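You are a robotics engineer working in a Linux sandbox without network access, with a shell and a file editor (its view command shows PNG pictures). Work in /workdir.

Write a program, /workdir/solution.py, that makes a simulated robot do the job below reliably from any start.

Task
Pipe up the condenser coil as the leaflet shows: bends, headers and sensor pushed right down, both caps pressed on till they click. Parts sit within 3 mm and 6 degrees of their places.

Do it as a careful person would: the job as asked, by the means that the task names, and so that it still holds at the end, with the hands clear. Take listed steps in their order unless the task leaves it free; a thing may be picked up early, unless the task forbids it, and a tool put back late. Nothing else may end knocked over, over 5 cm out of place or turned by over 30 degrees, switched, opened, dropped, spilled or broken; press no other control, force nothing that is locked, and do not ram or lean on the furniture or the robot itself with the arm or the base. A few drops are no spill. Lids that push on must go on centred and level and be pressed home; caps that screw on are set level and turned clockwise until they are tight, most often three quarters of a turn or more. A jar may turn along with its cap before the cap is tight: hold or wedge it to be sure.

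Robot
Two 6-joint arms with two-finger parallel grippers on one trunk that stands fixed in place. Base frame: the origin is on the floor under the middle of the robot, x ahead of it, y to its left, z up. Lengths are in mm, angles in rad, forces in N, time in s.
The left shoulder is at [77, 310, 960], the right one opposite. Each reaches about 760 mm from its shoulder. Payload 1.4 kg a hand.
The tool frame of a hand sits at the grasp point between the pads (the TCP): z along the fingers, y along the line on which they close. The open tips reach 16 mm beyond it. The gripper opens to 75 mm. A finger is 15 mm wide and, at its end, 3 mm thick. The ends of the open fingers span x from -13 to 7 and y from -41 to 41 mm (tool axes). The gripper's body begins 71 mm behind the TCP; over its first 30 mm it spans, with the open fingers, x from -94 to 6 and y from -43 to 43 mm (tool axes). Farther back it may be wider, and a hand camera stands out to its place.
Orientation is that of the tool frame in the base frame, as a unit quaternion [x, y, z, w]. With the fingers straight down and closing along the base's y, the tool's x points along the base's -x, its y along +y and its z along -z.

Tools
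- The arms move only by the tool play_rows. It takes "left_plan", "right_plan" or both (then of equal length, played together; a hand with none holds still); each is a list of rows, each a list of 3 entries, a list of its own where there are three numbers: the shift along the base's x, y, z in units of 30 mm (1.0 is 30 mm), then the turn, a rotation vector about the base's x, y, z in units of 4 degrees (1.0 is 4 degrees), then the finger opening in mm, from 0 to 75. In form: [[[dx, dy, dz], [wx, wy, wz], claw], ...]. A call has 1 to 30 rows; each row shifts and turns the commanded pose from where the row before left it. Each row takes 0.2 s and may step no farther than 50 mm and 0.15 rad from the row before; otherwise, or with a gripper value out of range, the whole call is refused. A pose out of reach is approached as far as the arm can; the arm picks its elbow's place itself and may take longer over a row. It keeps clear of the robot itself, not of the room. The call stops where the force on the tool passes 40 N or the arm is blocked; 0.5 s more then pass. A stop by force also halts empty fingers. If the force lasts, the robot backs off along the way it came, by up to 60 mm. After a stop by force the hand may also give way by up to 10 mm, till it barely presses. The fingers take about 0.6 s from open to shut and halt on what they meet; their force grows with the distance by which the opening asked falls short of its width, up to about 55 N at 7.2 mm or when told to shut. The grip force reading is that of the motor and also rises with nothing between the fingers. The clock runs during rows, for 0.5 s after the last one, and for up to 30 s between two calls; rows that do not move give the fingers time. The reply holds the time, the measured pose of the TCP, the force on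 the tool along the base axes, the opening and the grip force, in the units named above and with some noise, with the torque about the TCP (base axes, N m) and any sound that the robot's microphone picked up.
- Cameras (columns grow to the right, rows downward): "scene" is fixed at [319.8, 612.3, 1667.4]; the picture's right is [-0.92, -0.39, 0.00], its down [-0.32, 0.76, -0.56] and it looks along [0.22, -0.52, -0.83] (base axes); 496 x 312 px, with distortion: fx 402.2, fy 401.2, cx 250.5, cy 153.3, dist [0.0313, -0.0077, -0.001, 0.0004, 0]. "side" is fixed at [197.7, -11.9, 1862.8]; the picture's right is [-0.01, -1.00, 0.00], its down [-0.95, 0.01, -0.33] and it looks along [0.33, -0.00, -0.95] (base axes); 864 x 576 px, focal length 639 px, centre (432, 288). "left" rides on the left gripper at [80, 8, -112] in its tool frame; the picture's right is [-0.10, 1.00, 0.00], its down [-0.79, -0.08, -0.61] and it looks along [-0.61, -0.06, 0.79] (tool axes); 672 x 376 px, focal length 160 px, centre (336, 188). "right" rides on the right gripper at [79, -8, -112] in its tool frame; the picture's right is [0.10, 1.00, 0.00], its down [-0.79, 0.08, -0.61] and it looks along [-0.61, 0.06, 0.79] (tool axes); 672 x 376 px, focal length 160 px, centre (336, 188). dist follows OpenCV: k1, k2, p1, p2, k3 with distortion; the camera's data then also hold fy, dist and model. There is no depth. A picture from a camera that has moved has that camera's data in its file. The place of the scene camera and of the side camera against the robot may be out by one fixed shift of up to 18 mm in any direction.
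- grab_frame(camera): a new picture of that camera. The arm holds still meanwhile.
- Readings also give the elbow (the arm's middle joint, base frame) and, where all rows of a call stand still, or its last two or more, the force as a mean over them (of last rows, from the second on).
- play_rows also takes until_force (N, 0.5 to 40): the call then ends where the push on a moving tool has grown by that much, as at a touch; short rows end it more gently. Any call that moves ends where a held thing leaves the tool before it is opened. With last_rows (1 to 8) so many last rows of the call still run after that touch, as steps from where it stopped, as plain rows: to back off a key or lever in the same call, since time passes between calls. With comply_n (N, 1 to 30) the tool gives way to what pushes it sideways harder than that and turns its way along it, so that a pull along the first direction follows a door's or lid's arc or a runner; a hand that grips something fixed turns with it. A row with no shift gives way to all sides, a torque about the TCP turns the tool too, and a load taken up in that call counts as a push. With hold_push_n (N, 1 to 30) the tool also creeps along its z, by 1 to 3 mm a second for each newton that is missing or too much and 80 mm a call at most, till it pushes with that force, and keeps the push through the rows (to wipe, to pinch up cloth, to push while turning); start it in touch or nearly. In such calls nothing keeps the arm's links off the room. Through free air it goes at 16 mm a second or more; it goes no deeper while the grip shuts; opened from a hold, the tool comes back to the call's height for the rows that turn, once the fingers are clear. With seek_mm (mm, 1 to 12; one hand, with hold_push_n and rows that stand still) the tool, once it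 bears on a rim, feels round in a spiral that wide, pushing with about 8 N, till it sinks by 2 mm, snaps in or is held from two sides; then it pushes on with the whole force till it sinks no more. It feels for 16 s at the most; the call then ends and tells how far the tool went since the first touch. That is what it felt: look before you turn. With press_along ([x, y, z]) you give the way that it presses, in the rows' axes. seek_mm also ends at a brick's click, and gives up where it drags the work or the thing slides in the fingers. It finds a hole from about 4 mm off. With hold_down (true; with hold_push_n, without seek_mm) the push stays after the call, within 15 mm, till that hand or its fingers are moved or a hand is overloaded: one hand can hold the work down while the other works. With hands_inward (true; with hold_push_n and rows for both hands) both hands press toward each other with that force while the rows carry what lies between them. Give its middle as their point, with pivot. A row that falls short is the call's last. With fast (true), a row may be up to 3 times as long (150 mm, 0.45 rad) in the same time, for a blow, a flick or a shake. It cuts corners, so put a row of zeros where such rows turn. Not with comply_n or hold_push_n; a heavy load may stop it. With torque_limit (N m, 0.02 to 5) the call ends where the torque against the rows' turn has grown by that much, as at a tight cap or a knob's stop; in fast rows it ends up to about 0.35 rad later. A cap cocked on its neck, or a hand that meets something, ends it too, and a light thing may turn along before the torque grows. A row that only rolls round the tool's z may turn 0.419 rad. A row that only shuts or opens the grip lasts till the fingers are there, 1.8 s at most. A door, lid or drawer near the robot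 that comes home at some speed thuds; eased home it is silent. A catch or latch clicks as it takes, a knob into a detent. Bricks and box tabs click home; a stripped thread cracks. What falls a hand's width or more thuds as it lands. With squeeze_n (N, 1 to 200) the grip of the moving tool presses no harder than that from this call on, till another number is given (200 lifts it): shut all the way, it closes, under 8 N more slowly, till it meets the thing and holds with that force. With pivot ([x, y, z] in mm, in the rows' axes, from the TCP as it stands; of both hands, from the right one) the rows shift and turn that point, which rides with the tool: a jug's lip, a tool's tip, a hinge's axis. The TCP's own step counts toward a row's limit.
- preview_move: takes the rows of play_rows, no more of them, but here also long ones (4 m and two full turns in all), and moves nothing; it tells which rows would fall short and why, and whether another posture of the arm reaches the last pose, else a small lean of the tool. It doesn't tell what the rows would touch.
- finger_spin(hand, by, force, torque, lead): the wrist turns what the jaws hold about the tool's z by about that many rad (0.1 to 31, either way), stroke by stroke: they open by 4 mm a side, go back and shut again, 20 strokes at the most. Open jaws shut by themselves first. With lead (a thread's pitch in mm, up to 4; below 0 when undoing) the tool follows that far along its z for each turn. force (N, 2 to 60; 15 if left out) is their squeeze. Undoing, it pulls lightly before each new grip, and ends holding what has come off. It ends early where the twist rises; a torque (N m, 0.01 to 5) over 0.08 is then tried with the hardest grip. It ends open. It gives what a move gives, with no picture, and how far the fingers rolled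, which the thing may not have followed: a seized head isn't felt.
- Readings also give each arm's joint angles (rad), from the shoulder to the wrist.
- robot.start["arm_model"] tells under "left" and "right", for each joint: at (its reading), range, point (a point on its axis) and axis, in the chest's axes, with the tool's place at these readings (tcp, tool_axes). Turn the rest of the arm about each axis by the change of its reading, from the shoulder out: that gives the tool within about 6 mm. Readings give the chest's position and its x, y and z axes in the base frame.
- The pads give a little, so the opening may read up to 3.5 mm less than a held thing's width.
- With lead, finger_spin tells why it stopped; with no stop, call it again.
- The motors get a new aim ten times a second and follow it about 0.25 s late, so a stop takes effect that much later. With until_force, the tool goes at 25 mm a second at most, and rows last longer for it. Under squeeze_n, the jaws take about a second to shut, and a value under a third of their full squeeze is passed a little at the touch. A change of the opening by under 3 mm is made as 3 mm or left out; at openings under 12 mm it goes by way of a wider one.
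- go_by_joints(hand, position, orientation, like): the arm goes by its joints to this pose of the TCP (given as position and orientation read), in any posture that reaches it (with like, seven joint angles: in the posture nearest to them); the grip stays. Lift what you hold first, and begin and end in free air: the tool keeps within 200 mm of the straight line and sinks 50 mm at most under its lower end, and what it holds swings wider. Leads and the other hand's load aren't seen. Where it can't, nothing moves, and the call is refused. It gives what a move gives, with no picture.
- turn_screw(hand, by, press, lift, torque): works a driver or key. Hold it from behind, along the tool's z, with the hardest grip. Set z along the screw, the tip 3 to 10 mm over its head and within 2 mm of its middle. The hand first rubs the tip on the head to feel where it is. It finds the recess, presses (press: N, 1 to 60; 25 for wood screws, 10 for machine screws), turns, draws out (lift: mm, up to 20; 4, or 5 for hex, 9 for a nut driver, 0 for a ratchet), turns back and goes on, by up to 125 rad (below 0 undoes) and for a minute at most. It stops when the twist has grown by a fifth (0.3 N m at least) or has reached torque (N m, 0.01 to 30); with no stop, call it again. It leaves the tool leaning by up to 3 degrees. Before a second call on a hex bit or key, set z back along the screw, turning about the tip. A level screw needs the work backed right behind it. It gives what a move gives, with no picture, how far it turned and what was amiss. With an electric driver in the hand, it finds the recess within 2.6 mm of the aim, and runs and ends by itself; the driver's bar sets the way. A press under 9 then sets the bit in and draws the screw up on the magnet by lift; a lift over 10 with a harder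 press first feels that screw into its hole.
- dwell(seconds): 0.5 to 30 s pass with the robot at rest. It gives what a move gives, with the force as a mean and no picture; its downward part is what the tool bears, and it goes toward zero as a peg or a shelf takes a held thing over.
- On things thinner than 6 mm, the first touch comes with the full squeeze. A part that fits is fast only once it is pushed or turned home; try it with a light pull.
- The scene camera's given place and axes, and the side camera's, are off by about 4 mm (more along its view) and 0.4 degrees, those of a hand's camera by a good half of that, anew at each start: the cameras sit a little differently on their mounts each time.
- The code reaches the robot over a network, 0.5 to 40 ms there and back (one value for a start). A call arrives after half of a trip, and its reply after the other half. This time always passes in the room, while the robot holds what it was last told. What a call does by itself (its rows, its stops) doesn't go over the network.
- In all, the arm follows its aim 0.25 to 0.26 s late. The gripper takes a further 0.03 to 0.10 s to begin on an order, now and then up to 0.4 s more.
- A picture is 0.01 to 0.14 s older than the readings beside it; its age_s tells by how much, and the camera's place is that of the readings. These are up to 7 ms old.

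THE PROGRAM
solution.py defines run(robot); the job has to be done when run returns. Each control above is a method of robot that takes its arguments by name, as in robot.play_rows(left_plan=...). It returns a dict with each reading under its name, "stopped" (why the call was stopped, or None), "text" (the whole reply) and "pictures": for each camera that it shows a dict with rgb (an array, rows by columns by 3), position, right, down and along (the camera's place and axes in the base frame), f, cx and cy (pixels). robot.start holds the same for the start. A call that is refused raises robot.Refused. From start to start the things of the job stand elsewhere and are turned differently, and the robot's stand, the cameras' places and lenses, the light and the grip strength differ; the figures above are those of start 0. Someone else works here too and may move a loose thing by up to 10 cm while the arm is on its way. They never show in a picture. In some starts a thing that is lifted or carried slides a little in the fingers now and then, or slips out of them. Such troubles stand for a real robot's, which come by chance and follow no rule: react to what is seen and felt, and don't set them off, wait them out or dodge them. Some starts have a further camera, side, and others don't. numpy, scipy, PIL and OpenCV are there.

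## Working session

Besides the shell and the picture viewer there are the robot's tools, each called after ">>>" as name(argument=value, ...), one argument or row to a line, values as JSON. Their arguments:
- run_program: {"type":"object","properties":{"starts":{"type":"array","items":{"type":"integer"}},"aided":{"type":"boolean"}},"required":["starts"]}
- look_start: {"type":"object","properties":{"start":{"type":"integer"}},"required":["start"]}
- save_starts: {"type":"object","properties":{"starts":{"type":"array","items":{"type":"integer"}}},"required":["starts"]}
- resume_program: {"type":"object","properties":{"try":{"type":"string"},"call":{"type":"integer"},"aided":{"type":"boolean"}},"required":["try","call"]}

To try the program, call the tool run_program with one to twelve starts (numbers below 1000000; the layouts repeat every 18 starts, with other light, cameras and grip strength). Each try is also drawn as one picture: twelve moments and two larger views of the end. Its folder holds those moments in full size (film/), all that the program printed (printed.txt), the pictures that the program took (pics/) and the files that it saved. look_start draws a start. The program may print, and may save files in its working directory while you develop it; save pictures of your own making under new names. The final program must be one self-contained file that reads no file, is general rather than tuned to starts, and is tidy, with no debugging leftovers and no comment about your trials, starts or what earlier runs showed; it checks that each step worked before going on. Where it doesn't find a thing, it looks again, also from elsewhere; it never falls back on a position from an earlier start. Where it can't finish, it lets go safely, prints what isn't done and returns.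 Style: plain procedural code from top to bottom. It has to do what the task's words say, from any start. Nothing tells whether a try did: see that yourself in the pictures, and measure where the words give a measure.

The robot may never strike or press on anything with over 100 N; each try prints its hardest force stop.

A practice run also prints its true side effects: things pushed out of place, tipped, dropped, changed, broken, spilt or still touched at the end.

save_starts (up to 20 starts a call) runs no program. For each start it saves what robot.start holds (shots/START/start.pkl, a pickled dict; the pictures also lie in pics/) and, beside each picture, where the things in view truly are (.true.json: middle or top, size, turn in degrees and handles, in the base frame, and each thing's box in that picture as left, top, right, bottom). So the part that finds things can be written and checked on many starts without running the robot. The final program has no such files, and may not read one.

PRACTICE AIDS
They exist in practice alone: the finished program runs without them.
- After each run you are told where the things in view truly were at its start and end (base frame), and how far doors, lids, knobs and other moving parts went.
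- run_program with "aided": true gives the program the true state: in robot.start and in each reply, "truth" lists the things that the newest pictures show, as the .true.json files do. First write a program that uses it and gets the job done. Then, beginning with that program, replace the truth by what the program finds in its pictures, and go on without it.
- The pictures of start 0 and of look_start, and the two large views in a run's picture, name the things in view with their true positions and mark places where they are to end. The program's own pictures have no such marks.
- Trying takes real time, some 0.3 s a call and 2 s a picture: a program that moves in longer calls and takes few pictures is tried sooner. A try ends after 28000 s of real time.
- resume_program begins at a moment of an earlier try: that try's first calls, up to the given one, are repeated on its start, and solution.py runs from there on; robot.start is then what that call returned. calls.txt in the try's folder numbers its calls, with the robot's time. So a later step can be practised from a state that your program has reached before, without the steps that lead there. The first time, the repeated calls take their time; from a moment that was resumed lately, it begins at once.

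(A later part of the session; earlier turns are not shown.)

```bash
cd /workdir; cat p/a_head.py p/b_shapes.py p/c_vision.py
```

```text
"""Pipe up the condenser coil: bends, headers, caps and sensor, in the leaflet's order.

Lengths are in mm and poses are 4x4 matrices. Everything is reckoned in a world frame that is tied to the
coil: each hand picture that shows the coil also refines a model of how that arm differs from its readings.
"""
from types import SimpleNamespace

import cv2
import numpy as np
from scipy.spatial.transform import Rotation

S = SimpleNamespace()  # the robot, its last readings, the arms' state and the things found


class Trouble(Exception):
    """A step did not work, so things have to be looked at afresh."""


# ---------------------------------------------------------------- poses

def frame(R=np.eye(3), p=(0, 0, 0)):
    T = np.eye(4)
    T[:3, :3], T[:3, 3] = R, p
    return T


def turn(axis, angle):
    c, s = np.cos(angle), np.sin(angle)
    rows = {'x': [[1, 0, 0], [0, c, -s], [0, s, c]], 'y': [[c, 0, s], [0, 1, 0], [-s, 0, c]],
            'z': [[c, -s, 0], [s, c, 0], [0, 0, 1]]}
    return np.array(rows[axis])


def at(x, y, z, yaw=0):
    return frame(turn('z', np.radians(yaw)), (x, y, z))


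def up(z):
    return frame(p=(0, 0, z))


def inv(T):
    return frame(T[:3, :3].T, -T[:3, :3].T @ T[:3, 3])


def carry(T, X):
    return np.asarray(X, float) @ T[:3, :3].T + T[:3, 3]


def twist(v):
    return frame(Rotation.from_rotvec(v[3:]).as_matrix(), v[:3])


def untwist(T):
    return np.r_[T[:3, 3], Rotation.from_matrix(T[:3, :3]).as_rotvec()]


def adjoint(T):
    """Turns a small twist in the axes of T into the same motion in the axes that T is given in."""
    R = T[:3, :3]
    return np.block([[R, np.cross(T[:3, 3], R.T).T], [np.zeros((3, 3)), R]])


def spread(*sigma):
    """Covariance of a pose from three lengths and three angles in degrees."""
    return np.diag(np.r_[sigma[:3], np.radians(sigma[3:])] ** 2)


def yaw_of(T):
    return np.degrees(np.arctan2(T[1, 0], T[0, 0]))


def lean_of(T):
    return np.degrees(np.arccos(np.clip(T[2, 2], -1, 1)))


# ---------------------------------------------------------------- shapes: lists of (colour, corners of a convex piece)

GREY, COPPER, RED, BLUE, YELLOW, BLACK, SLATE, HIDDEN = range(8)
COLOUR = np.array([[150, 150, 146], [150, 98, 58], [165, 42, 42], [45, 95, 175], [190, 175, 30],
                   [50, 50, 50], [75, 90, 110], [60, 60, 60]], float)
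TABLE, MOUTH, BLOCK = 740.0, 853.5, 755.0  # heights of the table, the coil's tube mouths and the holders
PITCH, ROW, PLATE = 38.1, 33.0, -17.9
MOUTHS = np.array([[(1 - row) * ROW, (3.75 - col - (row == 1) / 2) * PITCH, 0] for row in range(3) for col in range(8)])
WELL = np.array([30.1, -167.0, 5.2])
RINGS = [(RED, MOUTHS[0]), (RED, MOUTHS[4]), (BLUE, MOUTHS[19]), (BLUE, MOUTHS[23]), (YELLOW, WELL * [1, 1, 0])]


def ring(centre, radius, axis=(0, 0, 1), n=28):
    axis = np.array(axis, float)
    u = np.cross(axis, [0, 1, 0] if abs(axis[1]) < 0.9 else [1, 0, 0])
    u /= np.linalg.norm(u)
    t = np.arange(n) * 2 * np.pi / n
    return np.add(centre, 1.004 * radius * (np.outer(np.cos(t), u) + np.outer(np.sin(t), np.cross(axis, u))))


def loft(colour, sections):
    return [(colour, np.vstack(pair)) for pair in zip(sections, sections[1:])]


def turned(colour, profile, origin=(0, 0, 0), axis=(0, 0, 1)):
    return loft(colour, [ring(np.add(origin, np.multiply(axis, z)), r, axis) for z, r in profile])


def box(colour, low, high):
    return [(colour, np.array([[x, y, z] for x in (low[0], high[0]) for y in (low[1], high[1])
                               for z in (low[2], high[2])], float))]


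def moved(shape, T):
    return [(colour, carry(T, X)) for colour, X in shape]


def coil_shape():
    shape = [(colour, ring(centre + [0, 0, PLATE], 13.3)) for colour, centre in RINGS]
    for centre in MOUTHS:
        shape += turned(COPPER, [(0, 8.55), (-2.8, 7.12), (-13.4, 7.12), (PLATE, 6.05)], centre)
    return shape + turned(COPPER, [(0, 5.4), (PLATE - WELL[2], 5.4)], WELL)


def bend_shape():
    r, half, straight = 6.35, PITCH / 2, 17.6
    arc = [ring((half * np.cos(a), 0, straight + half * np.sin(a)), r, (-np.sin(a), 0, np.cos(a)))
           for a in np.linspace(0, np.pi, 13)]
    return loft(COPPER, [ring((half, 0, 0), r)] + arc + [ring((-half, 0, 0), r)])


def header_shape(colour, r, stub):
    shape = turned(COPPER, [(60, stub), (75, stub), (95, stub)])
    for s in (1, -1):
        shape += turned(COPPER, [(1.1, 6.05), (15, 6.05), (35, 6.05), (60, 6.05)], (s * 2 * PITCH, 0, 0))
        for paint, stations in ((COPPER, (0, 13, 27.3)), (colour, (27.3, 42, 57.1)), (COPPER, (57.1, 72, 88.8))):
            shape += turned(paint, [(s * x, r) for x in stations], (0, 0, 60), (1, 0, 0))
    return shape


FINGER = np.array([[16, 3, -8, 3.5, 3], [0, 4.4, -21, 5.6, 5.5], [-28, 6, -43, 14, 10], [-52, 7, -69, 24, 16],
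                   [-60, 7, -94, 26, 16]])  # z, front x, back x, thickness at the front and at the back


def gripper_shape(opening):
    y = opening / 2
    shape = box(HIDDEN, (-94, -43, -90), (6, 43, -60)) + box(HIDDEN, (-100, -y - 30, -62), (6, y + 30, -51))
    for s in (1, -1):
        shape += loft(BLACK, [np.array([[f, s * y, z], [f, s * (y + t), z], [b, s * (y + u), z], [b, s * y, z]])
                              for z, f, b, t, u in FINGER[:4]])
    return shape + turned(HIDDEN, [(-85, 30), (-150, 30)], (-44, 0, 0))


COIL = coil_shape()
COIL_BODY = [piece for x, y, z in ((53, 183, PLATE), (66, 203, -77), (68, 217, -103))
             for piece in box(GREY, (-x, -y, TABLE - MOUTH), (x, y, z))]
LEAFLET = box(GREY, (135, -200, TABLE - MOUTH), (400, 235, 100))
CAPS = {'inlet header': 'red cap', 'outlet header': 'blue cap'}
SHAPES = {
    'bend': bend_shape(),
    'inlet header': header_shape(RED, 9.25, 7.6),
    'outlet header': header_shape(BLUE, 7.7, 5.95),
    'red cap': turned(RED, [(0, 11), (17.2, 10), (18, 9.2)]),
    'blue cap': turned(BLUE, [(0, 9.3), (17.2, 8.3), (18, 7.5)]),
    'sensor': (turned(GREY, [(0, 3), (24.6, 3)]) + turned(YELLOW, [(24.6, 6.5), (26, 7.9), (45.6, 7.9), (47, 6.5)])
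               + turned(BLACK, [(47, 5), (53.4, 5), (54, 4.4)])),
}


# ---------------------------------------------------------------- fitting shapes to pictures

def view(picture):
    U, _, V = np.linalg.svd(np.array([picture['right'], picture['down'], picture['along']]).T)
    return SimpleNamespace(T=frame(U @ V, picture['position']), rgb=picture['rgb'].astype(np.float32), blind=[],
                           f=np.array([picture['f'], picture.get('fy', picture['f'])]), dist=picture.get('dist'),
                           c=np.array([picture['cx'], picture['cy']]) - 0.5)


def pixels(v, X):
    """Where points given in the camera's axes appear in its picture."""
    x = X[..., :2] / np.maximum(X[..., 2:], 1.0)
    if v.dist is not None:
        k1, k2, p1, p2, k3 = v.dist
        a, b, r = x[..., 0], x[..., 1], np.minimum((x * x).sum(-1), 2)
        g = 1 + k1 * r + k2 * r ** 2 + k3 * r ** 3
        x = np.stack([a * g + 2 * p1 * a * b + p2 * (r + 2 * a * a), b * g + p1 * (r + 2 * b * b) + 2 * p2 * a * b], -1)
    return x * v.f + v.c


def sample(image, uv):
    flat = uv.reshape(-1, uv.shape[-2], 2).astype(np.float32)
    parts = [cv2.remap(image, flat[k:k + 30000], None, cv2.INTER_LINEAR, borderMode=cv2.BORDER_REPLICATE)
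             for k in range(0, len(flat), 30000)]
    return np.concatenate(parts).reshape(uv.shape[:-1] + image.shape[2:])


def paint(v, shape, T, others, fine):
    """A map of the colour expected at each pixel (plus 16 on the shape itself), and the shape's piece outlines."""
    h, w = v.rgb.shape[:2]
    W, pieces = inv(v.T), []
    for own, group, A in ((1, shape, W @ T), (0, [*others, *v.blind], W)):
        for colour, X in group:
            C = carry(A, X)
            uv = pixels(v, C)
            if C[:, 2].min() < 12 or (uv.max(0) < 0).any() or (uv.min(0) > (w, h)).any():
                continue
            k = cv2.convexHull(uv.astype(np.float32), returnPoints=False)[:, 0]
            flat = np.ptp(X[:, 2]) < 1e-6
            pieces.append((np.linalg.norm(C.mean(0)) + 1000 * flat, own, colour, X[k], uv[k]))
    pieces.sort(key=lambda piece: -piece[0])
    label = np.zeros((h * fine, w * fine), np.uint8)
    for _, own, colour, _, uv in pieces:
        cv2.fillConvexPoly(label, np.round(((uv + 0.5) * fine - 0.5) * 16).astype(np.int32), colour + 16 * own, 8, 4)
    return label, [piece[2:] for piece in pieces if piece[1] and piece[2] != GREY]


def outline(v, shape, T, others=(), fine=3):
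    """Visible edge points, one to a pixel: rows of point (3), pixel (2), normal (2), colour inside and outside."""
    label, hulls = paint(v, shape, T, others, fine)
    rows = [np.zeros((0, 8))]
    for colour, X, uv in hulls:
        side = np.roll(uv, -1, 0) - uv
        length = np.hypot(*side.T) + 1e-9
        run = np.r_[0, np.cumsum(length)]
        t = np.arange(0.5, run[-1], 1.0)
        k = np.searchsorted(run, t) - 1
        a = ((t - run[k]) / length[k])[:, None]
        rows.append(np.c_[X[k] * (1 - a) + np.roll(X, -1, 0)[k] * a, uv[k] + side[k] * a,
                          side[k, 1] / length[k], -side[k, 0] / length[k], np.full(len(k), colour)])
    o = np.vstack(rows)
    o = o[((o[:, 3:5] > 4) & (o[:, 3:5] < np.array(v.rgb.shape[1::-1]) - 5)).all(1)]
    steps = np.array([-1.6, -0.6, 0.7, 1.5, 2.3])[:, None, None]
    across = ((o[:, 3:5] + steps * o[:, 5:7] + 0.5) * fine).astype(int)
    seen = label[across[..., 1], across[..., 0]]
    beyond = seen[2] % 16
    clean = (seen[:2] == o[:, 7] + 16).all(0) & (seen[2:] % 16 == beyond).all(0) & (beyond != o[:, 7]) & (beyond != HIDDEN)
    return np.c_[o, beyond][clean]


def contrast(o):
    """The change of hue expected across each edge point, or of brightness where the hue is alike.

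    Against the pale background brightness counts a little too, as the rim of a shiny part is often dark.
    """
    step = COLOUR[o[:, 7].astype(int)] - COLOUR[o[:, 8].astype(int)]
    hue = step - step.mean(1, keepdims=True)
    size = np.linalg.norm(hue, axis=1, keepdims=True)
    return np.where(size > 35, hue / np.maximum(size, 1) - 0.08 * (o[:, 8:] == GREY), np.sign(step.mean(1, keepdims=True)) / 4)


def edges(v, o, reach):
    """How far along its normal each edge point truly lies, and how strong the edge is there."""
    d = np.arange(-reach - 1, reach + 1.01, 0.5)
    spots = (o[:, None, 3:5] + d[:, None] * o[:, None, 5:7]).astype(np.float32)
    profile = cv2.remap(v.rgb, spots, None, cv2.INTER_CUBIC, borderMode=cv2.BORDER_REPLICATE)
    g = np.einsum('nkc,nc->nk', profile[:, :-2] - profile[:, 2:], contrast(o))
    k = np.argmax(g[:, 1:-1] * np.exp(-0.5 * (d[2:-2] / reach) ** 2), 1) + 1
    a, b, c = (g[np.arange(len(g)), k + step] for step in (-1, 0, 1))
    return d[k + 1] + 0.25 * np.clip((a - c) / np.minimum(a - 2 * b + c, -1e-6), -2, 2), b


def edge_motion(v, T, o):
    """How each edge point moves along its normal with a twist of the shape, and with a swelling of the outline."""
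    A = inv(v.T) @ T
    C, n = carry(A, o[:, :3]), o[:, 5:7] * v.f
    g = np.c_[n / C[:, 2:], -(n * C[:, :2]).sum(1) / C[:, 2] ** 2] @ A[:3, :3]
    return np.c_[g, np.cross(o[:, :3], g), np.ones(len(o))]


def fit(views, shape, T, cov, reaches=(4, 3, 2, 1.5, 1.5), others=(), expected=None):
    """Refine a pose from its outlines. cov is the doubt about the expected pose (T if none), in the shape's axes."""
    expected = T if expected is None else expected
    prior = np.zeros((7, 7))
    prior[:6, :6], prior[6, 6] = np.linalg.inv(cov), 1 / 0.15 ** 2
    for reach in reaches:
        seen = [(v, o) for v, o in ((v, outline(v, shape, T, others)) for v in views) if len(o)]
        if not seen:
            return SimpleNamespace(T=expected, cov=cov, score=0.0, count=0, points=0)
        d, strength = np.hstack([edges(v, o, reach) for v, o in seen])
        J = np.vstack([edge_motion(v, T, o) for v, o in seen])
        x, x0 = np.zeros(7), np.r_[untwist(inv(T) @ expected), 0]
        for _ in range(5):
            w = np.clip((strength - 2) / 8, 0, 1) / (1 + ((d - J @ x) / (reach / 5)) ** 2) * 2 / reach ** 2
            H = J.T @ (J * w[:, None]) + prior
            x = np.linalg.solve(H, J.T @ (w * d) + prior @ x0)
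        T = T @ twist(x[:6])
    good = (abs(d - J @ x) < 0.6) & (strength > 4)
    return SimpleNamespace(T=T, cov=np.linalg.inv(H)[:6, :6], score=good.mean(), count=good.sum(), points=len(good))


def grid(span, step):
    axes = [np.arange(-(s // step), s // step + 1) * step for s in span]
    return np.stack(np.meshgrid(*axes), -1).reshape(-1, len(span))


def search(v, shape, T, cov, span, step=2, others=(), tries=3):
    """Fit a shape that may lie as far as span from T along each of the world's axes."""
    o = outline(v, shape, T, others)
    if len(o) < 10:
        return fit([v], shape, T, cov, others=others)
    o = o[::max(1, len(o) // 200)]
    shifts, soft, n = grid(span, step) @ T[:3, :3], cv2.GaussianBlur(v.rgb, (0, 0), 1.5), 1.5 * o[:, 5:7]
    uv = pixels(v, carry(inv(v.T) @ T, o[:, :3] + shifts[:, None]))
    merit = np.clip(((sample(soft, uv - n) - sample(soft, uv + n)) * contrast(o)).sum(2), -20, 20).mean(1)
    fits = []
    for _ in range(tries):
        best = shifts[merit.argmax()]
        merit[np.linalg.norm(shifts - best, axis=1) < 2.5 * step] = -99
        fits.append(fit([v], shape, T @ frame(p=best), cov, (4, 3, 3, 2, 1.5, 1.5), others, T))
    return max(fits, key=worth)


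def worth(f):
    return f.count * f.score


def hue(rgb):
    return 3 * (rgb - rgb.mean(-1, keepdims=True)) / (rgb.sum(-1, keepdims=True) + 30)


def likeness(v):
    """For each pixel and each colour up to SLATE, how much the pixel looks like it (0 to 1)."""
    if not hasattr(v, 'like'):
        h = cv2.GaussianBlur(hue(v.rgb), (0, 0), 0.6)
        h -= np.median(h[::4, ::4].reshape(-1, 3), 0)
        size, ideal = np.linalg.norm(h, axis=-1, keepdims=True), hue(COLOUR[:HIDDEN])
        full = np.maximum(np.linalg.norm(ideal, axis=1), 0.1)
        angle = np.arccos(np.clip(h @ ideal.T / (size + 1e-6) / full, -1, 1))
        v.like = (np.clip(size / full * 2.5 - 0.3, 0, 1) * np.exp(-0.5 * (angle / 0.27) ** 2)).astype(np.float32)
        v.like[..., GREY] = 1 - v.like[..., COPPER:BLACK].max(-1)
        v.like[..., BLUE] *= np.clip(size[..., 0] / full[BLUE] * 4 - 1.4, 0, 1)
    return v.like


def spot_coil(v, centre, span, yaws):
    """A rough pose of the coil, from where its mouths and its five coloured rings match the picture."""
    marks = [(COPPER, m + [0, 0, -5]) for m in MOUTHS] + [(GREY, m + [0, PITCH / 2, -12]) for m in MOUTHS]
    marks += [(colour, p) for colour, c in RINGS for p in ring(c + [0, 0, PLATE], 10.5, n=10)]
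    colours, points = np.array([m[0] for m in marks]), np.array([m[1] for m in marks])
    places, found = centre + grid(span, 3), []
    for yaw in yaws:
        uv = pixels(v, carry(inv(v.T), places[:, None] + carry(at(0, 0, 0, yaw), points)))
        merit = sum(sample(np.ascontiguousarray(likeness(v)[..., c]), uv[:, colours == c]).sum(1) for c in set(colours))
        found.append((merit.max(), at(*places[merit.argmax()], yaw)))
    return max(found, key=lambda f: f[0])[1]
```

```bash
cd /workdir; cat p/d_arm.py p/e_move.py
```

```text
# ---------------------------------------------------------------- the arms

SIDE = {'left': 1, 'right': -1}
UPPER, FORE, WRIST, HAND, OFFSET = 264.0, 252.2, 73.85, 166.45, 43.85
LOW = np.array([-2.583, -1.535, 0.24, -1.535, 0.035, -2.059])
HIGH = np.array([3.019, 2.059, 3.054, 1.535, 3.106, 2.059])
STIFFNESS = np.array([80, 80, 80, 10, 10, 10]) * 1000.0  # N mm per rad
FRICTION = np.radians([0.35, 0.75, 0.8, 0.5, 0.4, 0.5])  # how far a joint trails its command
PLAY = np.radians([0.15, 0.04, 0.01, 0.01, 0.02, 0.03])  # how far a link trails its motor
FLEX = np.radians([0, 0.14, -0.14, 0.54, 1.53, 0]) / 1000  # how far a link sags, per N mm of a 1 kg hand
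# The unknowns of an arm: joint offsets, the pose of its base and the pose of its camera on the hand.
USUAL = np.r_[np.radians([0, 0, 0.7, 0, 0, 0]), 0, 0, 0, np.radians([0, -1.05, 0]), np.zeros(6)]
DOUBT = np.r_[np.radians([0.5, 0.4, 0.5, 1.5, 1.5, 2]), 14, 14, 3, np.radians([0.3, 0.3, 0.4]),
              2, 1.7, 1.5, np.radians([0.2, 0.2, 0.2])]
SCATTER = spread(0.4, 0.4, 0.35, 0.1, 0.1, 0.08)  # what the model leaves unexplained, at the tool


def shoulder(hand):
    return np.array([60, 300 * SIDE[hand], 960.0])


def bearing_of(hand, T):
    return np.degrees(np.arctan2(*(T[:3, 3] - shoulder(hand))[1::-1]))


def forward(hand, q):
    s, pitch = SIDE[hand], q[1] + q[2] + q[3]
    slopes, links = np.array([q[1], q[1] + q[2] - 0.24, pitch]), np.array([UPPER, FORE, WRIST])
    A = turn('z', -s * q[0])
    R = A @ turn('y', pitch) @ turn('x', -s * (q[4] - np.pi / 2)) @ turn('z', -s * q[5])
    return frame(R, shoulder(hand) + A @ [20 + links @ np.sin(slopes), 0, links @ np.cos(slopes)] + R @ [OFFSET, 0, HAND])


def inverse(hand, T):
    """Joint angles for one pose or many, and the margin left to the arm's limits (mm or degrees)."""
    s, R = SIDE[hand], T[..., :3, :3]
    w = T[..., :3, 3] - R @ [OFFSET, 0, HAND] - shoulder(hand)
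    bearing = np.arctan2(w[..., 1], w[..., 0])
    c, n = np.cos(bearing)[..., None], np.sin(bearing)[..., None]
    ahead, aside = c * R[..., 0, :] + n * R[..., 1, :], c * R[..., 1, :] - n * R[..., 0, :]
    pitch = np.arctan2(ahead[..., 2], R[..., 2, 2]) % (2 * np.pi)
    r, h = np.hypot(w[..., 0], w[..., 1]) - 20 - WRIST * np.sin(pitch), w[..., 2] - WRIST * np.cos(pitch)
    elbow = np.arccos(np.clip((r * r + h * h - UPPER ** 2 - FORE ** 2) / (2 * UPPER * FORE), -1, 1))
    lift = np.arctan2(r, h) - np.arctan2(FORE * np.sin(elbow), UPPER + FORE * np.cos(elbow))
    q = np.stack([-s * bearing, lift, elbow + 0.24, pitch - lift - elbow - 0.24,
                  np.pi / 2 + s * np.arcsin(np.clip(aside[..., 2], -1, 1)), -s * np.arctan2(aside[..., 0], aside[..., 1])], -1)
    room = np.degrees(np.minimum(q - LOW, HIGH - q))[..., [0, 1, 3, 4, 5]].min(-1)
    return q, np.minimum(UPPER + FORE - np.hypot(r, h), room)


def jacobian(hand, q):
    """The tool's twist, in its own axes, for each joint."""
    back = inv(forward(hand, q))
    return np.array([untwist(back @ forward(hand, q + step)) for step in 1e-5 * np.eye(6)]).T / 1e-5


def torques(hand, q, force, point=(0, 0, 0)):
    """The joint torques of a force (base axes) at a point of the tool."""
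    force = forward(hand, q)[:3, :3].T @ force
    return jacobian(hand, q).T @ np.r_[force, np.cross(point, force)]


def pointing(x, y, z, bearing, tilt, roll=0):
    """A tool pose whose fingers lean from straight down towards a bearing; at roll 0 the camera is underneath."""
    return frame(turn('z', np.radians(bearing)) @ turn('y', np.radians(180 - tilt)) @ turn('z', np.radians(roll)), (x, y, z))


def read_pose(hand):
    q = np.delete(np.array(S.reading[hand + '_joint angles']), 2)
    return frame(forward(hand, q)[:3, :3], S.reading[hand + '_position'])


def set_up_arm(hand):
    T = read_pose(hand)
    q = inverse(hand, T)[0]
    S.arms[hand] = SimpleNamespace(
        q=q, command=T, opening=75.0, held=None, model=USUAL.copy(), cov=np.diag(DOUBT ** 2), drift=np.eye(4),
        mount=inv(T) @ view(S.reading['pictures'][hand]).T, slack=np.zeros(6), settled=0)


def base_error(hand):
    pivot = frame(p=shoulder(hand))
    return pivot @ twist(S.arms[hand].model[6:12]) @ inv(pivot)


def joint_error(hand, q):
    arm = S.arms[hand]
    return arm.model[:6] + FLEX * torques(hand, q, [0, 0, -9.81], (-44, 0, -120)) - PLAY * arm.slack


def tool_pose(hand, q=None):
    """Where the tool truly is at these joint readings."""
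    q = S.arms[hand].q if q is None else q
    return base_error(hand) @ forward(hand, q + joint_error(hand, q)) @ S.arms[hand].drift


def camera_mount(hand):
    return S.arms[hand].mount @ twist(S.arms[hand].model[12:])


def joints_for(hand, T):
    """The joint readings at which the tool truly is at T."""
    q = inverse(hand, inv(base_error(hand)) @ T @ inv(S.arms[hand].drift))[0]
    return q - joint_error(hand, q - joint_error(hand, q))


def margin(hand, T):
    return inverse(hand, inv(base_error(hand)) @ T)[1]


def take_reading(reading):
    S.reading = reading
    S.heard += [line for line in reading['text'].split('\n') if line.startswith('heard')]
    for hand, arm in S.arms.items():
        arm.q = inverse(hand, read_pose(hand))[0]
        arm.slack = np.clip((commanded(hand) - arm.q) / np.radians(0.1), -1, 1)


def commanded(hand):
    return inverse(hand, S.arms[hand].command)[0]


def play(hand, joints, opening=None, **options):
    """Command these joint angles, one row each. Returns why the call was stopped, if it was."""
    arm = S.arms[hand]
    arm.opening = arm.opening if opening is None else float(opening)
    for first in range(0, len(joints), 30):
        rows, aim = [], arm.command
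        for q in joints[first:first + 30]:
            T = forward(hand, np.clip(q, LOW + [0, 0, 0.05, 0, 0, 0], HIGH))
            T[:3, 3] = aim[:3, 3] + (T[:3, 3] - aim[:3, 3]).round(1)  # as the robot rounds it
            spin = Rotation.from_matrix(T[:3, :3] @ aim[:3, :3].T).as_rotvec(degrees=True)
            rows.append([((T[:3, 3] - aim[:3, 3]) / 30).tolist(), (spin / 4).tolist(), arm.opening])
            aim = T
        try:
            reading = S.robot.play_rows(**{hand + '_plan': rows}, **options)
        except S.robot.Refused as refusal:
            raise Trouble(f'a move was refused ({refusal})')
        arm.command = aim
        take_reading(reading)
        if S.reading['stopped']:
            arm.command, arm.settled = read_pose(hand), 0
            note('STOP', S.reading['stopped'][:110])
            return S.reading['stopped']
    return None


def steps(hand, q0, q1, length=30, angle=0.11):
    """Joint angles from q0 to q1, so close that no row moves or turns the tool by more than is given."""
    count = 1
    while True:
        way = np.linspace(q0, q1, count + 1)
        poses = [forward(hand, q) for q in way]
        moves = np.array([untwist(inv(a) @ b) for a, b in zip(poses, poses[1:])])
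        excess = max(np.linalg.norm(moves[:, :3], axis=1).max() / length, np.linalg.norm(moves[:, 3:], axis=1).max() / angle)
        if excess <= 1:
            return list(way[1:])
        count = max(count + 1, int(count * excess))


def glance(hand):
    """A picture from a hand's camera, placed by the arm's model."""
    arm = S.arms[hand]
    v = view(S.robot.grab_frame(camera=hand)['pictures'][hand])
    arm.q, arm.drift = inverse(hand, v.T @ inv(arm.mount))[0], np.eye(4)
    place_view(hand, v)
    return v


def look(hand):
    """A glance. If it shows the coil, its place and the arm's model are corrected by that."""
    arm, v = S.arms[hand], glance(hand)
    mount = camera_mount(hand)
    A = np.hstack([jacobian(hand, arm.q), adjoint(inv(tool_pose(hand)) @ frame(p=shoulder(hand))), adjoint(mount)])
    to_coil = -adjoint(inv(S.coil) @ tool_pose(hand))
    A = to_coil @ A
    cov = A @ arm.cov @ A.T + to_coil @ SCATTER @ to_coil.T
    others = standing() + held_shape(hand, v.T)
    if np.trace(cov[:3, :3]) > 6 ** 2:
        start = spot_coil(v, S.coil[:3, 3], (48, 48, 24), [yaw_of(S.coil)])
        found = fit([v], COIL, start, cov, (6, 5, 4, 3, 2, 2, 1.5, 1.5), others, S.coil)
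    else:
        found = fit([v], COIL, S.coil, cov, (3, 2, 1.5, 1.5), others)
    v.anchored = found.score > 0.55 and found.count > 100
    if v.anchored:
        gain = arm.cov @ A.T @ np.linalg.inv(cov)
        arm.model = arm.model + gain @ untwist(inv(S.coil) @ found.T)
        arm.cov = arm.cov - gain @ (cov - found.cov) @ gain.T
        arm.drift = inv(tool_pose(hand)) @ S.coil @ inv(found.T) @ v.T @ inv(camera_mount(hand))
        place_view(hand, v)
    return v


def place_view(hand, v):
    T = tool_pose(hand)
    v.T, v.blind = T @ camera_mount(hand), moved(gripper_shape(S.reading[hand + '_width']), T)


def standing(skip=()):
    """The pieces of all parts that are not in a hand, in the world's axes."""
    parts = [part for part in S.parts if part.T is not None and not any(part is other for other in skip)]
    return [piece for part in parts for piece in moved(part.shape, part.T)]


def scenery(skip=()):
    return standing(skip) + moved(COIL + COIL_BODY, S.coil) + S.fixtures


def held_shape(hand, camera):
    part = S.arms[hand].held
    return moved(part.shape, camera @ part.grip) if part else []


# ---------------------------------------------------------------- moving without touching

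CORNER, CELL, CELLS = np.array([100, -750]), 2.0, (450, 750)
GAPS = (0, 2, 4, 6, 8, 12)
TREMOR = np.radians([0.3, 0.95, -0.85, 0.3, -0.35, 0.35])  # about each joint's friction, phased so that the tool moves little


def gripper_points(opening):
    """Points on the fingers, the body and the camera, in the tool's axes."""
    points = []
    for z in np.r_[16:-20:-4, -20:-61:-8]:
        front, back, t, u = (np.interp(-z, -FINGER[:, 0], column) for column in FINGER[:, 1:].T)
        for a in np.linspace(0, 1, int((front - back) / 8) + 2):
            points += [[front + (back - front) * a, s * (opening / 2 + y), z] for y in (0, t + (u - t) * a) for s in (1, -1)]
    points += [[x, y, z] for x in np.linspace(-94, 6, 9) for y in np.linspace(-43, 43, 8) for z in (-68, -85)
               if z == -68 or x in (-94, 6) or abs(y) == 43]
    points += [p for z in (-105, -130, -160, -190, -220) for p in ring((-44, 0, z), 30, n=12)]
    points += [[x, 0, z] for x in range(-10, 80, 10) for z in (-130, -120)]
    camera = np.array([[0, 1, 0], [-0.79, 0, -0.61], [-0.61, 0, 0.79]])
    points += [[80, 0, -112] + np.array([a, b, c]) @ camera for a in np.linspace(-24, 24, 7) for b in (-16, -8, 0, 8, 16)
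               for c in (-32, -24, -16, -8, 0) if b == -16 or c == 0]
    return np.array(points)


def relief(skip=(), extra=()):
    """Height maps of the table with all that is on it, grown by each of the GAPS."""
    heights = np.full(CELLS, TABLE, np.float32)
    pieces = scenery(skip) + moved(LEAFLET, S.coil) + list(extra)
    for _, X in sorted(pieces, key=lambda piece: piece[1][:, 2].max()):
        uv = ((X[:, :2] - CORNER)[:, ::-1] / CELL * 16).astype(np.int32)
        cv2.fillConvexPoly(heights, cv2.convexHull(uv), float(X[:, 2].max()), 8, 4)
    return [cv2.dilate(heights, cv2.getStructuringElement(cv2.MORPH_ELLIPSE, (gap + 1, gap + 1))) + gap for gap in GAPS]


def clearance(maps, poses, points):
    """For each tool pose, the widest of the GAPS that the points keep, or -5 if they touch."""
    W = np.einsum('nij,kj->nki', poses[:, :3, :3], points) + poses[:, None, :3, 3]
    i, j = np.moveaxis(np.clip(np.round((W[..., :2] - CORNER) / CELL).astype(int), 0, np.array(CELLS) - 1), -1, 0)
    gaps = np.full(len(poses), -5.0)
    for gap, heights in zip(GAPS, maps):
        gaps[(W[..., 2] > heights[i, j]).all(1)] = gap
    return gaps


def hand_points(hand):
    arm = S.arms[hand]
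    load = [X[::4] for _, X in held_shape(hand, camera_mount(hand))]
    return np.vstack([gripper_points(max(arm.opening, S.reading[hand + '_width']))] + load)


def rest_pose(hand):
    return pointing(330, 370 * SIDE[hand], 1010, 0, 10)


def raised(hand, T, height):
    """T lifted by that height, and drawn towards the shoulder as far as is needed to stay in reach."""
    inward = (shoulder(hand) - T[:3, 3]) * [1, 1, 0]
    options = np.array([frame(p=inward / np.linalg.norm(inward) * d + [0, 0, height]) @ T for d in range(0, 200, 10)])
    return options[np.argmax(margin(hand, options) > 3)]


def travel(hand, T, opening=None):
    """Take the tool to T through free air, by the lowest way that keeps clear of everything."""
    arm, maps = S.arms[hand], relief()
    points, here = hand_points(hand), tool_pose(hand)
    best = None
    for first, last in sorted(((a, b) for a in (0, 30, 70, 120, 200) for b in (0, 30, 70, 120, 200)), key=sum):
        stops = [raised(hand, pose, height) for pose, height in ((here, first), (T, last)) if height] + [T]
        way = [commanded(hand)]
        for stop in stops:
            way += steps(hand, way[-1], joints_for(hand, stop))
        error = base_error(hand), joint_error(hand, way[-1])
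        fine = np.array([error[0] @ forward(hand, q + error[1]) for a, b in zip(way, way[1:]) for q in np.linspace(a, b, 5)[1:]])
        gaps = np.minimum(clearance(maps, fine, points), clearance(maps, up(-8) @ fine, points) + 6)
        from_ends = np.minimum(*(np.linalg.norm(fine[:, :3, 3] - end[:3, 3], axis=1) for end in (here, T)))
        lack = np.maximum(np.minimum(from_ends / 3 - 5, 12) - gaps, 0).sum()
        if best is None or lack < best[0]:
            best = lack, way[1:]
        if lack == 0:
            break
    arm.drift, arm.settled = np.eye(4), 0
    if best[0] > 0: note('lack', best[0])
    if play(hand, eased(best[1]), opening):
        raise Trouble('a move was stopped')


def use(hand):
    """Park the hand that was last at work, unless it is this one."""
    if S.busy not in (hand, None):
        travel(S.busy, rest_pose(S.busy))
    S.busy = hand


def eased(way):
    """The same way with a gentle end."""
    return way if len(way) < 2 else way[:-1] + [0.4 * way[-2] + 0.6 * way[-1], 0.1 * way[-2] + 0.9 * way[-1], way[-1]]


def trembling(way, first, last):
    sizes = np.linspace(first, last, len(way))
    return [q + (-1) ** k * size * TREMOR for k, (q, size) in enumerate(zip(way, sizes))]


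def glide(hand, T, step=3, force=0, point=(0, 0, 0)):
    """A short straight move. A tremor that fades at its end keeps the joints from sticking short of T.

    With a force, each joint is commanded as far ahead as it will yield when that point of the tool presses down.
    """
    arm = S.arms[hand]
    arm.slack = np.zeros(6)
    goal = joints_for(hand, T)
    goal = goal + torques(hand, goal, [0, 0, -force], point) / STIFFNESS
    way = steps(hand, commanded(hand), goal, step, 0.04)
    way = way + [goal] * (len(way) % 2)
    stopped = play(hand, trembling(way, 1.4, 1.8) + trembling([goal] * 14, 1.8, 0.6) + [goal])
    arm.slack = np.zeros(6)
    return stopped


def miss(hand, T, point):
    return carry(tool_pose(hand), point) - carry(T, point)


def settle(hand, T, point, within=1.5, tries=4, height=4):
    """Glide to T in free air. Where the arm comes to rest is taken for its command, which cancels its sag."""
    arm = S.arms[hand]
    if margin(hand, T) < -2:
        raise Trouble('a pose is out of reach')
    for _ in range(tries):
        if glide(hand, T) or np.linalg.norm(miss(hand, T, point)) > 30:
            raise Trouble('the arm is held up')
        trust, arm.settled = max(0.9 / (1 + arm.settled), 0.3), arm.settled + 1
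        arm.command = forward(hand, arm.q * trust + commanded(hand) * (1 - trust))
        error = miss(hand, T, point)
        note('settle', error)
        if np.hypot(*error[:2]) < within and abs(error[2]) < height:
            break


def set_fingers(hand, opening):
    play(hand, [commanded(hand)] * 2, opening)
    return S.reading[hand + '_width']
```

```bash
cd /workdir; cat p/f_survey.py p/g_grasp.py
```

```text
# ---------------------------------------------------------------- finding the things

STEP = 4.0
AXES = [np.arange(290, 860, STEP), np.arange(-560, 600, STEP), np.arange(TABLE + 4, 842, STEP)]
COUNT = {'bend': 10}


def lying(height):
    return frame(turn('x', np.pi / 2), (0, 0, height))


STANCES = {
    'bend': [(up(3), range(0, 180, 10)), (lying(6.35), range(0, 360, 15))],
    'inlet header': [(up(5), range(0, 180, 3))],
    'outlet header': [(up(5), range(0, 180, 3))],
    'red cap': [(up(0), [0])],
    'blue cap': [(up(0), [0])],
    'sensor': [(up(0), [0]), (lying(8), range(0, 360, 20))],
}


def survey_poses(hand, again):
    """Three views of the coil, which show how the arm errs, and three of the table; or other views of the table."""
    (x, y), s = S.coil[:2, 3], SIDE[hand]
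    if again:
        return [pointing(350, y / 2 + s * 130, 960, -s * 10, 5), pointing(560, y + s * 250, 960, -s * 20, 30),
                pointing(640, y + s * 410, 930, -s * 20, 35), pointing(480, s * 450, 960, s * 10, 20)]
    return [pointing(x - 110, y + s * 110, 960, -s * 20, 35), pointing(x - 60, y + s * 90, 950, -s * 15, 45, 80),
            pointing(x - 90, y + s * 60, 950, -s * 20, 45, -70), pointing(490, y / 2 + s * 110, 980, -s * 15, 26),
            pointing(600, y + s * 330, 950, 0, 40), pointing(420, y / 2 + s * 330, 1000, 0, 18)]


def fixed_views():
    """Pictures from the fixed cameras, each placed by how it sees the coil."""
    views = []
    for name in [name for name in ('scene', 'side') if name in S.robot.start['pictures']]:
        v = view(S.robot.grab_frame(camera=name)['pictures'][name])
        A = adjoint(inv(S.coil) @ v.T)
        start = spot_coil(v, S.coil[:3, 3], (18, 18, 0), [yaw_of(S.coil)])
        found = fit([v], COIL, start, A @ spread(6, 6, 8, 0.4, 0.4, 0.4) @ A.T, (2, 1.5, 1.5), standing(), S.coil)
        v.T = S.coil @ inv(found.T) @ v.T
        views.append(v)
    return views


def tour(again=False):
    views = []
    for hand in SIDE:
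        use(hand)
        for T in survey_poses(hand, again):
            options = np.array([raised(hand, T, height) for height in (0, 20, 40, 60)])
            travel(hand, options[clearance(relief(), up(-15) @ options, gripper_points(75)).argmax()], 75)
            views.append(look(hand))
            keep('s', views[-1])
    use(None)
    return views + fixed_views()


def colour_volume(views, heights=AXES[2]):
    """For each small cell above the table, how far the views agree that it has each colour."""
    cells = np.stack(np.meshgrid(*AXES[:2], heights, indexing='ij'), -1).astype(np.float32)
    total, weight = np.zeros(cells.shape[:3] + (SLATE + 1,), np.float32), np.full(cells.shape[:3], 0.3, np.float32)
    for v in views:
        free = (paint(v, moved(COIL + COIL_BODY, S.coil) + standing(), np.eye(4), [], 1)[0] == 0).astype(np.float32)
        free[[0, -1]] = free[:, [0, -1]] = 0
        C = carry(inv(v.T), cells).astype(np.float32)
        uv = pixels(v, C)
        trust = sample(cv2.erode(free, np.ones((5, 5))), uv) * (C[..., 2] > 20) / (1 + (C[..., 2] / v.f[0] / 2.5) ** 4)
        total[..., :4] += trust[..., None] * sample(np.ascontiguousarray(likeness(v)[..., :4]), uv)
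        total[..., 4:] += trust[..., None] * sample(np.ascontiguousarray(likeness(v)[..., 4:]), uv)
        weight += trust
    x, y = cells[..., 0] - S.coil[0, 3], cells[..., 1] - S.coil[1, 3]
    leaflet = (x > 115) & (y > -200) & (y < 250) | (x > 190) & (abs(y) < 300)
    return total / np.where(leaflet, np.inf, weight)[..., None]


def skeleton(shape):
    """Weighted, coloured points: along the middle of a shape, and beside it, where that colour should be lacking."""
    marks = []
    for colour, X in shape:
        a, b = X[:len(X) // 2].mean(0), X[len(X) // 2:].mean(0)
        count = int(round(np.linalg.norm(b - a) / 6))
        for t in (np.arange(count) + 0.5) / max(count, 1) if colour not in (GREY, BLACK) else ():
            middle, radius = a + (b - a) * t, np.linalg.norm(X[0] - a)
            marks += [[1, colour, *middle]]
            marks += [[-0.12, colour, *p] for p in ring(middle, radius + 9, (b - a) / np.linalg.norm(b - a), 6)]
    marks = np.array(marks)
    colours = set(marks[:, 1])
    for colour in colours:
        own = marks[:, 1] == colour
        marks[own, 0] /= (marks[own, 0] > 0).sum() * len(colours)
    return marks


def matches(volume, shape, stance, yaws):
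    """The places that suit a shape in one stance, as (merit, pose)."""
    marks, pad, (nx, ny) = skeleton(shape), 32, volume.shape[:2]
    padded = np.pad(np.moveaxis(volume, (2, 3), (1, 0)), ((0, 0), (0, 0), (pad, pad), (pad, pad)))
    merits = np.zeros((len(yaws), nx, ny), np.float32)
    for merit, yaw in zip(merits, yaws):
        cells = np.round(carry(at(0, 0, TABLE - AXES[2][0], yaw) @ stance, marks[:, 2:]) / STEP).astype(int)
        for (weight, colour), (i, j, k) in zip(marks[:, :2], cells):
            merit += weight * padded[int(colour), np.clip(k, 0, len(AXES[2]) - 1), pad + i:pad + i + nx, pad + j:pad + j + ny]
    best, which = merits.max(0), merits.argmax(0)
    peaks = np.argwhere((best == cv2.dilate(best, np.ones((9, 9)))) & (best > 0.36))
    return [(best[i, j], at(AXES[0][i], AXES[1][j], TABLE, yaws[which[i, j]]) @ stance) for i, j in peaks]


def find_fixtures(views):
    """The slate-coloured rack and holders, as rows of small boxes."""
    slate = (colour_volume(views, [BLOCK])[:, :, 0, SLATE] > 0.4).astype(np.uint8)
    slate = cv2.morphologyEx(cv2.morphologyEx(slate, cv2.MORPH_CLOSE, np.ones((3, 3))), cv2.MORPH_OPEN, np.ones((3, 3)))
    count, label = cv2.connectedComponents(slate)
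    boxes = []
    for k in range(1, count):
        (x, y), size, yaw = cv2.minAreaRect(np.argwhere(label == k).astype(np.float32) * STEP)
        if size[0] * size[1] > 900:
            xs, ys = (np.linspace(-side / 2, side / 2, int(side / 22) + 2) for side in size)
            tiles = [box(SLATE, (a, b, TABLE), (c, d, BLOCK))[0] for a, c in zip(xs, xs[1:]) for b, d in zip(ys, ys[1:])]
            boxes += moved(tiles, at(AXES[0][0] + x, AXES[1][0] + y, 0, yaw))
    return boxes


def missing(kind):
    return COUNT.get(kind, 1) - sum(part.kind == kind for part in S.parts)


def on_coil(part):
    return part.T[2, 3] > TABLE + 80


def find_parts(views):
    """Find all parts that are not on the coil: the large ones first, as they may hide small ones."""
    S.parts = [part for part in S.parts if on_coil(part)]
    for kinds in (('inlet header', 'outlet header'), ('bend', 'red cap', 'blue cap', 'sensor')):
        volume = colour_volume(views)
        for kind in filter(missing, kinds):
            shape = SHAPES[kind]
            found = [match for stance, yaws in STANCES[kind] for match in matches(volume, shape, stance, yaws)]
            for merit, T in sorted(found, key=lambda match: -match[0]):
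                if missing(kind) and all(apart(shape, T, part) > 10 for part in S.parts):
                    S.parts.append(SimpleNamespace(kind=kind, shape=shape, T=T, done=False, merit=merit))
    S.fixtures = find_fixtures(views)
    for part in S.parts:
        if not on_coil(part):
            others = scenery([part])
            nearest = sorted(views, key=lambda v: np.linalg.norm(v.T[:3, 3] - part.T[:3, 3]) / v.f[0])[:8]
            f = fit(nearest, part.shape, part.T, resting(part.T, 3, 2, 5), (2, 1.5, 1.5), others)
            part.T, part.score = f.T, (f.score, f.count)


def apart(shape, T, part):
    """The least distance between the middle lines of a shape and of a part."""
    a, b = (carry(pose, marks[marks[:, 0] > 0, 2:]) for pose, marks in ((T, skeleton(shape)), (part.T, skeleton(part.shape))))
    return np.linalg.norm(a[:, None] - b, axis=2).min()


def resting(T, sideways, height, yaw):
    """The doubt, in its own axes, about the pose of something that rests on a level surface."""
    A = adjoint(frame(T[:3, :3].T))
    return A @ spread(sideways, sideways, height, 0.4, 0.4, yaw) @ A.T


def survey():
    views = tour()
    find_parts(views)
    if any(map(missing, SHAPES)):
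        views += tour(again=True)
        find_parts(views)
    note('survey', [(kind, missing(kind)) for kind in SHAPES if missing(kind)], *['%s %.2f %.2f %d' % (p.kind[:3], p.merit, p.score[0], lean_of(p.T)) for p in S.parts if not on_coil(p)])
    return views


# ---------------------------------------------------------------- choosing a grasp

TIP = np.array([3.0, 0, 16])  # the corner of the fingertips that is lowest when the camera is underneath
PAD = np.array([-4.0, 0, 7])  # the middle of the pads' ends
SIGHT = np.linspace(PAD, [80, 0, -112], 26)[5:]  # the camera's line of sight to the pads
NEVER = -1000.0
CLEAR = 16  # how much wider than a part the fingers open


def grasp(R, spot, point, width, cost=0.0):
    """The tool turned by R in a part's axes, with a point of the tool at a spot of the part."""
    return SimpleNamespace(T=frame(R, np.subtract(spot, R @ point)), width=width, cost=cost)


def pinches(bearings, tilts, height, width, past=0.0, cost=0.0):
    """Grasps of something upright, with a level closing axis and the fingertips at that height, that far past its middle."""
    return [grasp(pointing(0, 0, 0, b, t)[:3, :3], carry(at(0, 0, height, b), (past, 0, 0)), TIP, width, cost + 0.2 * abs(t - 35))
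            for b in bearings for t in tilts]


def cap_grasps(width):
    """The flatter the hand lies, the higher it has to grip to keep its camera off the table."""
    around = range(0, 360, 5)
    return (pinches(around, range(10, 53, 2), 5, width, 1.5) + pinches(around, [54], 8, width, 2, 8)
            + pinches(around, [56], 12.2, width, 0.5, 25))


def tube_grasps(spots, cants, leans, width):
    """Grasps of a tube along x, with the closing axis canted round the tube and the fingers leaning along it."""
    return [grasp(turn('z', side) @ turn('x', np.radians(a)) @ turn('y', np.radians(180 - b)), spot, PAD, width,
                  0.15 * np.hypot(a, b) + 0.1 * abs(spot[0]))
            for spot in spots for a in cants for b in leans for side in (0, np.pi)]


def header_grasps(r, stub):
    spots = [(x, 0, 60) for x in (-55, -35, 35, 55)]
    return (pinches(range(0, 360, 6), range(20, 78, 4), 75, 2 * stub, 3)
            + tube_grasps(spots, [0], range(-30, 61, 6), 2 * r))


GRASPS = {
    'bend': pinches((90, -90), range(14, 60, 2), 13, 50.8) + tube_grasps([(0, 0, 36.65)], [0], range(-30, 64, 3), 12.7),
    'inlet header': header_grasps(9.5, 7.9),
    'outlet header': header_grasps(7.94, 6.35),
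    'red cap': cap_grasps(22),
    'blue cap': cap_grasps(18),
    'sensor': pinches(range(0, 360, 5), range(10, 66, 3), 30, 16, 2.5),
}
TURNS = {'bend': (0, 180), 'inlet header': (0, 180), 'outlet header': (0, 180)}  # the rest is round


def reach_merit(hand, poses, lifts=(0, 20)):
    """How well tool poses suit an arm; far below 0 if not at all."""
    reach = np.min([margin(hand, up(z) @ poses) for z in lifts], 0)
    wrist = poses[:, :3, 3] + poses[:, :3, :3] @ [-OFFSET, 0, -HAND]
    return np.where((reach > 2) & (wrist[:, 1] * SIDE[hand] > -80), np.interp(reach, [2, 8, 20], [0, 20, 30]), NEVER)


def fitness(hand, poses, maps, points):
    """The same, together with the room that these points of the hand have."""
    merit = reach_merit(hand, poses)
    ok = merit > NEVER
    merit[ok] += np.interp(clearance(maps, poses[ok], points), [-5, 0, 2, 4, 8], [NEVER, -25, 0, 15, 22])
    return merit


def opening_for(kind, width, taking=True):
    return width + (26 if taking and kind == 'sensor' else CLEAR)


def ways_round(kind, T):
    return [T @ at(0, 0, 0, angle) for angle in TURNS.get(kind, range(0, 360, 15))]


def ratings(hand, kind, places, maps, wanted=True, taking=True):
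    """The fitness of each wanted grasp for a part at each of these places."""
    poses, widths = (np.array([getattr(g, name) for g in GRASPS[kind]]) for name in ('T', 'width'))
    merit = np.full((len(places), len(poses)), NEVER)
    for width in set(widths):
        some, points = wanted & (widths == width), gripper_points(opening_for(kind, width, taking))
        for row, T in zip(merit, places):
            row[some] = fitness(hand, T @ poses[some], maps, points)
    return merit


def plan(parts, targets, least, whim=0, wish=None):
    """The best part, hand, grasp and target, of those with at least that fitness at both ends.

    whim varies the choice, and wish gives each hand a further merit for each grasp.
    """
    kind, options = parts[0].kind, []
    poses, costs = (np.array([getattr(g, name) for g in GRASPS[kind]]) for name in ('T', 'cost'))
    before, after = relief(), relief(parts if len(parts) == 1 else ())
    for hand in SIDE:
        taking = ratings(hand, kind, [part.T for part in parts], before, wish[hand] > NEVER / 2 if wish else True)
        putting = ratings(hand, kind, targets, after, taking.max(0) >= least, False)
        merit = np.where((taking >= least) & (putting.max(0) >= least), taking + putting.max(0), NEVER)
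        merit += S.random.normal(0, whim, merit.shape) - costs + (wish[hand] if wish else 0)
        for row, part in zip(merit, parts):
            row += 20 * (clearance(before, part.T @ poses, SIGHT) >= 0) + 10 * (part.T[2, 3] < TABLE + 4)
            best = row.argmax()
            options.append(SimpleNamespace(merit=row[best], part=part, hand=hand, grasp=GRASPS[kind][best],
                                           target=targets[putting[:, best].argmax()]))
    best = max(options, key=lambda option: option.merit)
    return best if best.merit > NEVER / 2 else None


def free_spots(kind):
    """Poses in which such a part can stand on the table with room around it."""
    spots = np.array([at(x, y, TABLE, yaw) for x in range(370, 660, 30) for y in range(-480, 481, 30) for yaw in range(0, 360, 30)])
    around = np.vstack([ring(X.mean(0) * [1, 1, 0] + [0, 0, 13], r, n=8) for _, X in SHAPES[kind] for r in (8, 20)])
    return spots[clearance(relief(), spots, around) == GAPS[-1]]


def handy_spots(kind, seat, least):
    """Free places on the table from which a part is taken well with the grasp that best suits its seat."""
    maps, bare, suits = relief(), [np.full(CELLS, TABLE + gap) for gap in GAPS], {}
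    for hand, side in SIDE.items():
        taking = ratings(hand, kind, [at(430, 250 * side, TABLE, yaw) for yaw in range(0, 360, 30)], bare).max(0)
        seating = ratings(hand, kind, ways_round(kind, seat), maps, taking=False).max(0)
        suits[hand] = np.minimum(taking, seating) - [g.cost / 2 for g in GRASPS[kind]]
    hand = max(SIDE, key=lambda name: suits[name].max())
    g = GRASPS[kind][suits[hand].argmax()]
    spots = free_spots(kind)
    merit = fitness(hand, spots @ g.T, maps, gripper_points(opening_for(kind, g.width)))
    spots, merit = spots[merit >= least], merit[merit >= least]
    merit += 20 * (clearance(maps, spots @ g.T, SIGHT) >= 0) + S.random.uniform(0, 1, len(spots))
    return [T for spot in spots[np.argsort(-merit)[:30 if kind in TURNS else 6]] for T in ways_round(kind, spot)]


def choose(parts, seat, whim, wish):
    """A plan that leads straight to the seat if there is a good one, or else to a spot where the grip is changed."""
    kind = parts[0].kind
    for least in (20, 0, -30):
        for direct in (True, False):
            targets = ways_round(kind, seat) if direct else handy_spots(kind, seat, least)
            option = plan(parts, targets, least, whim, wish) if targets else None
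            if option:
                option.direct = direct
                return option
    return None
```

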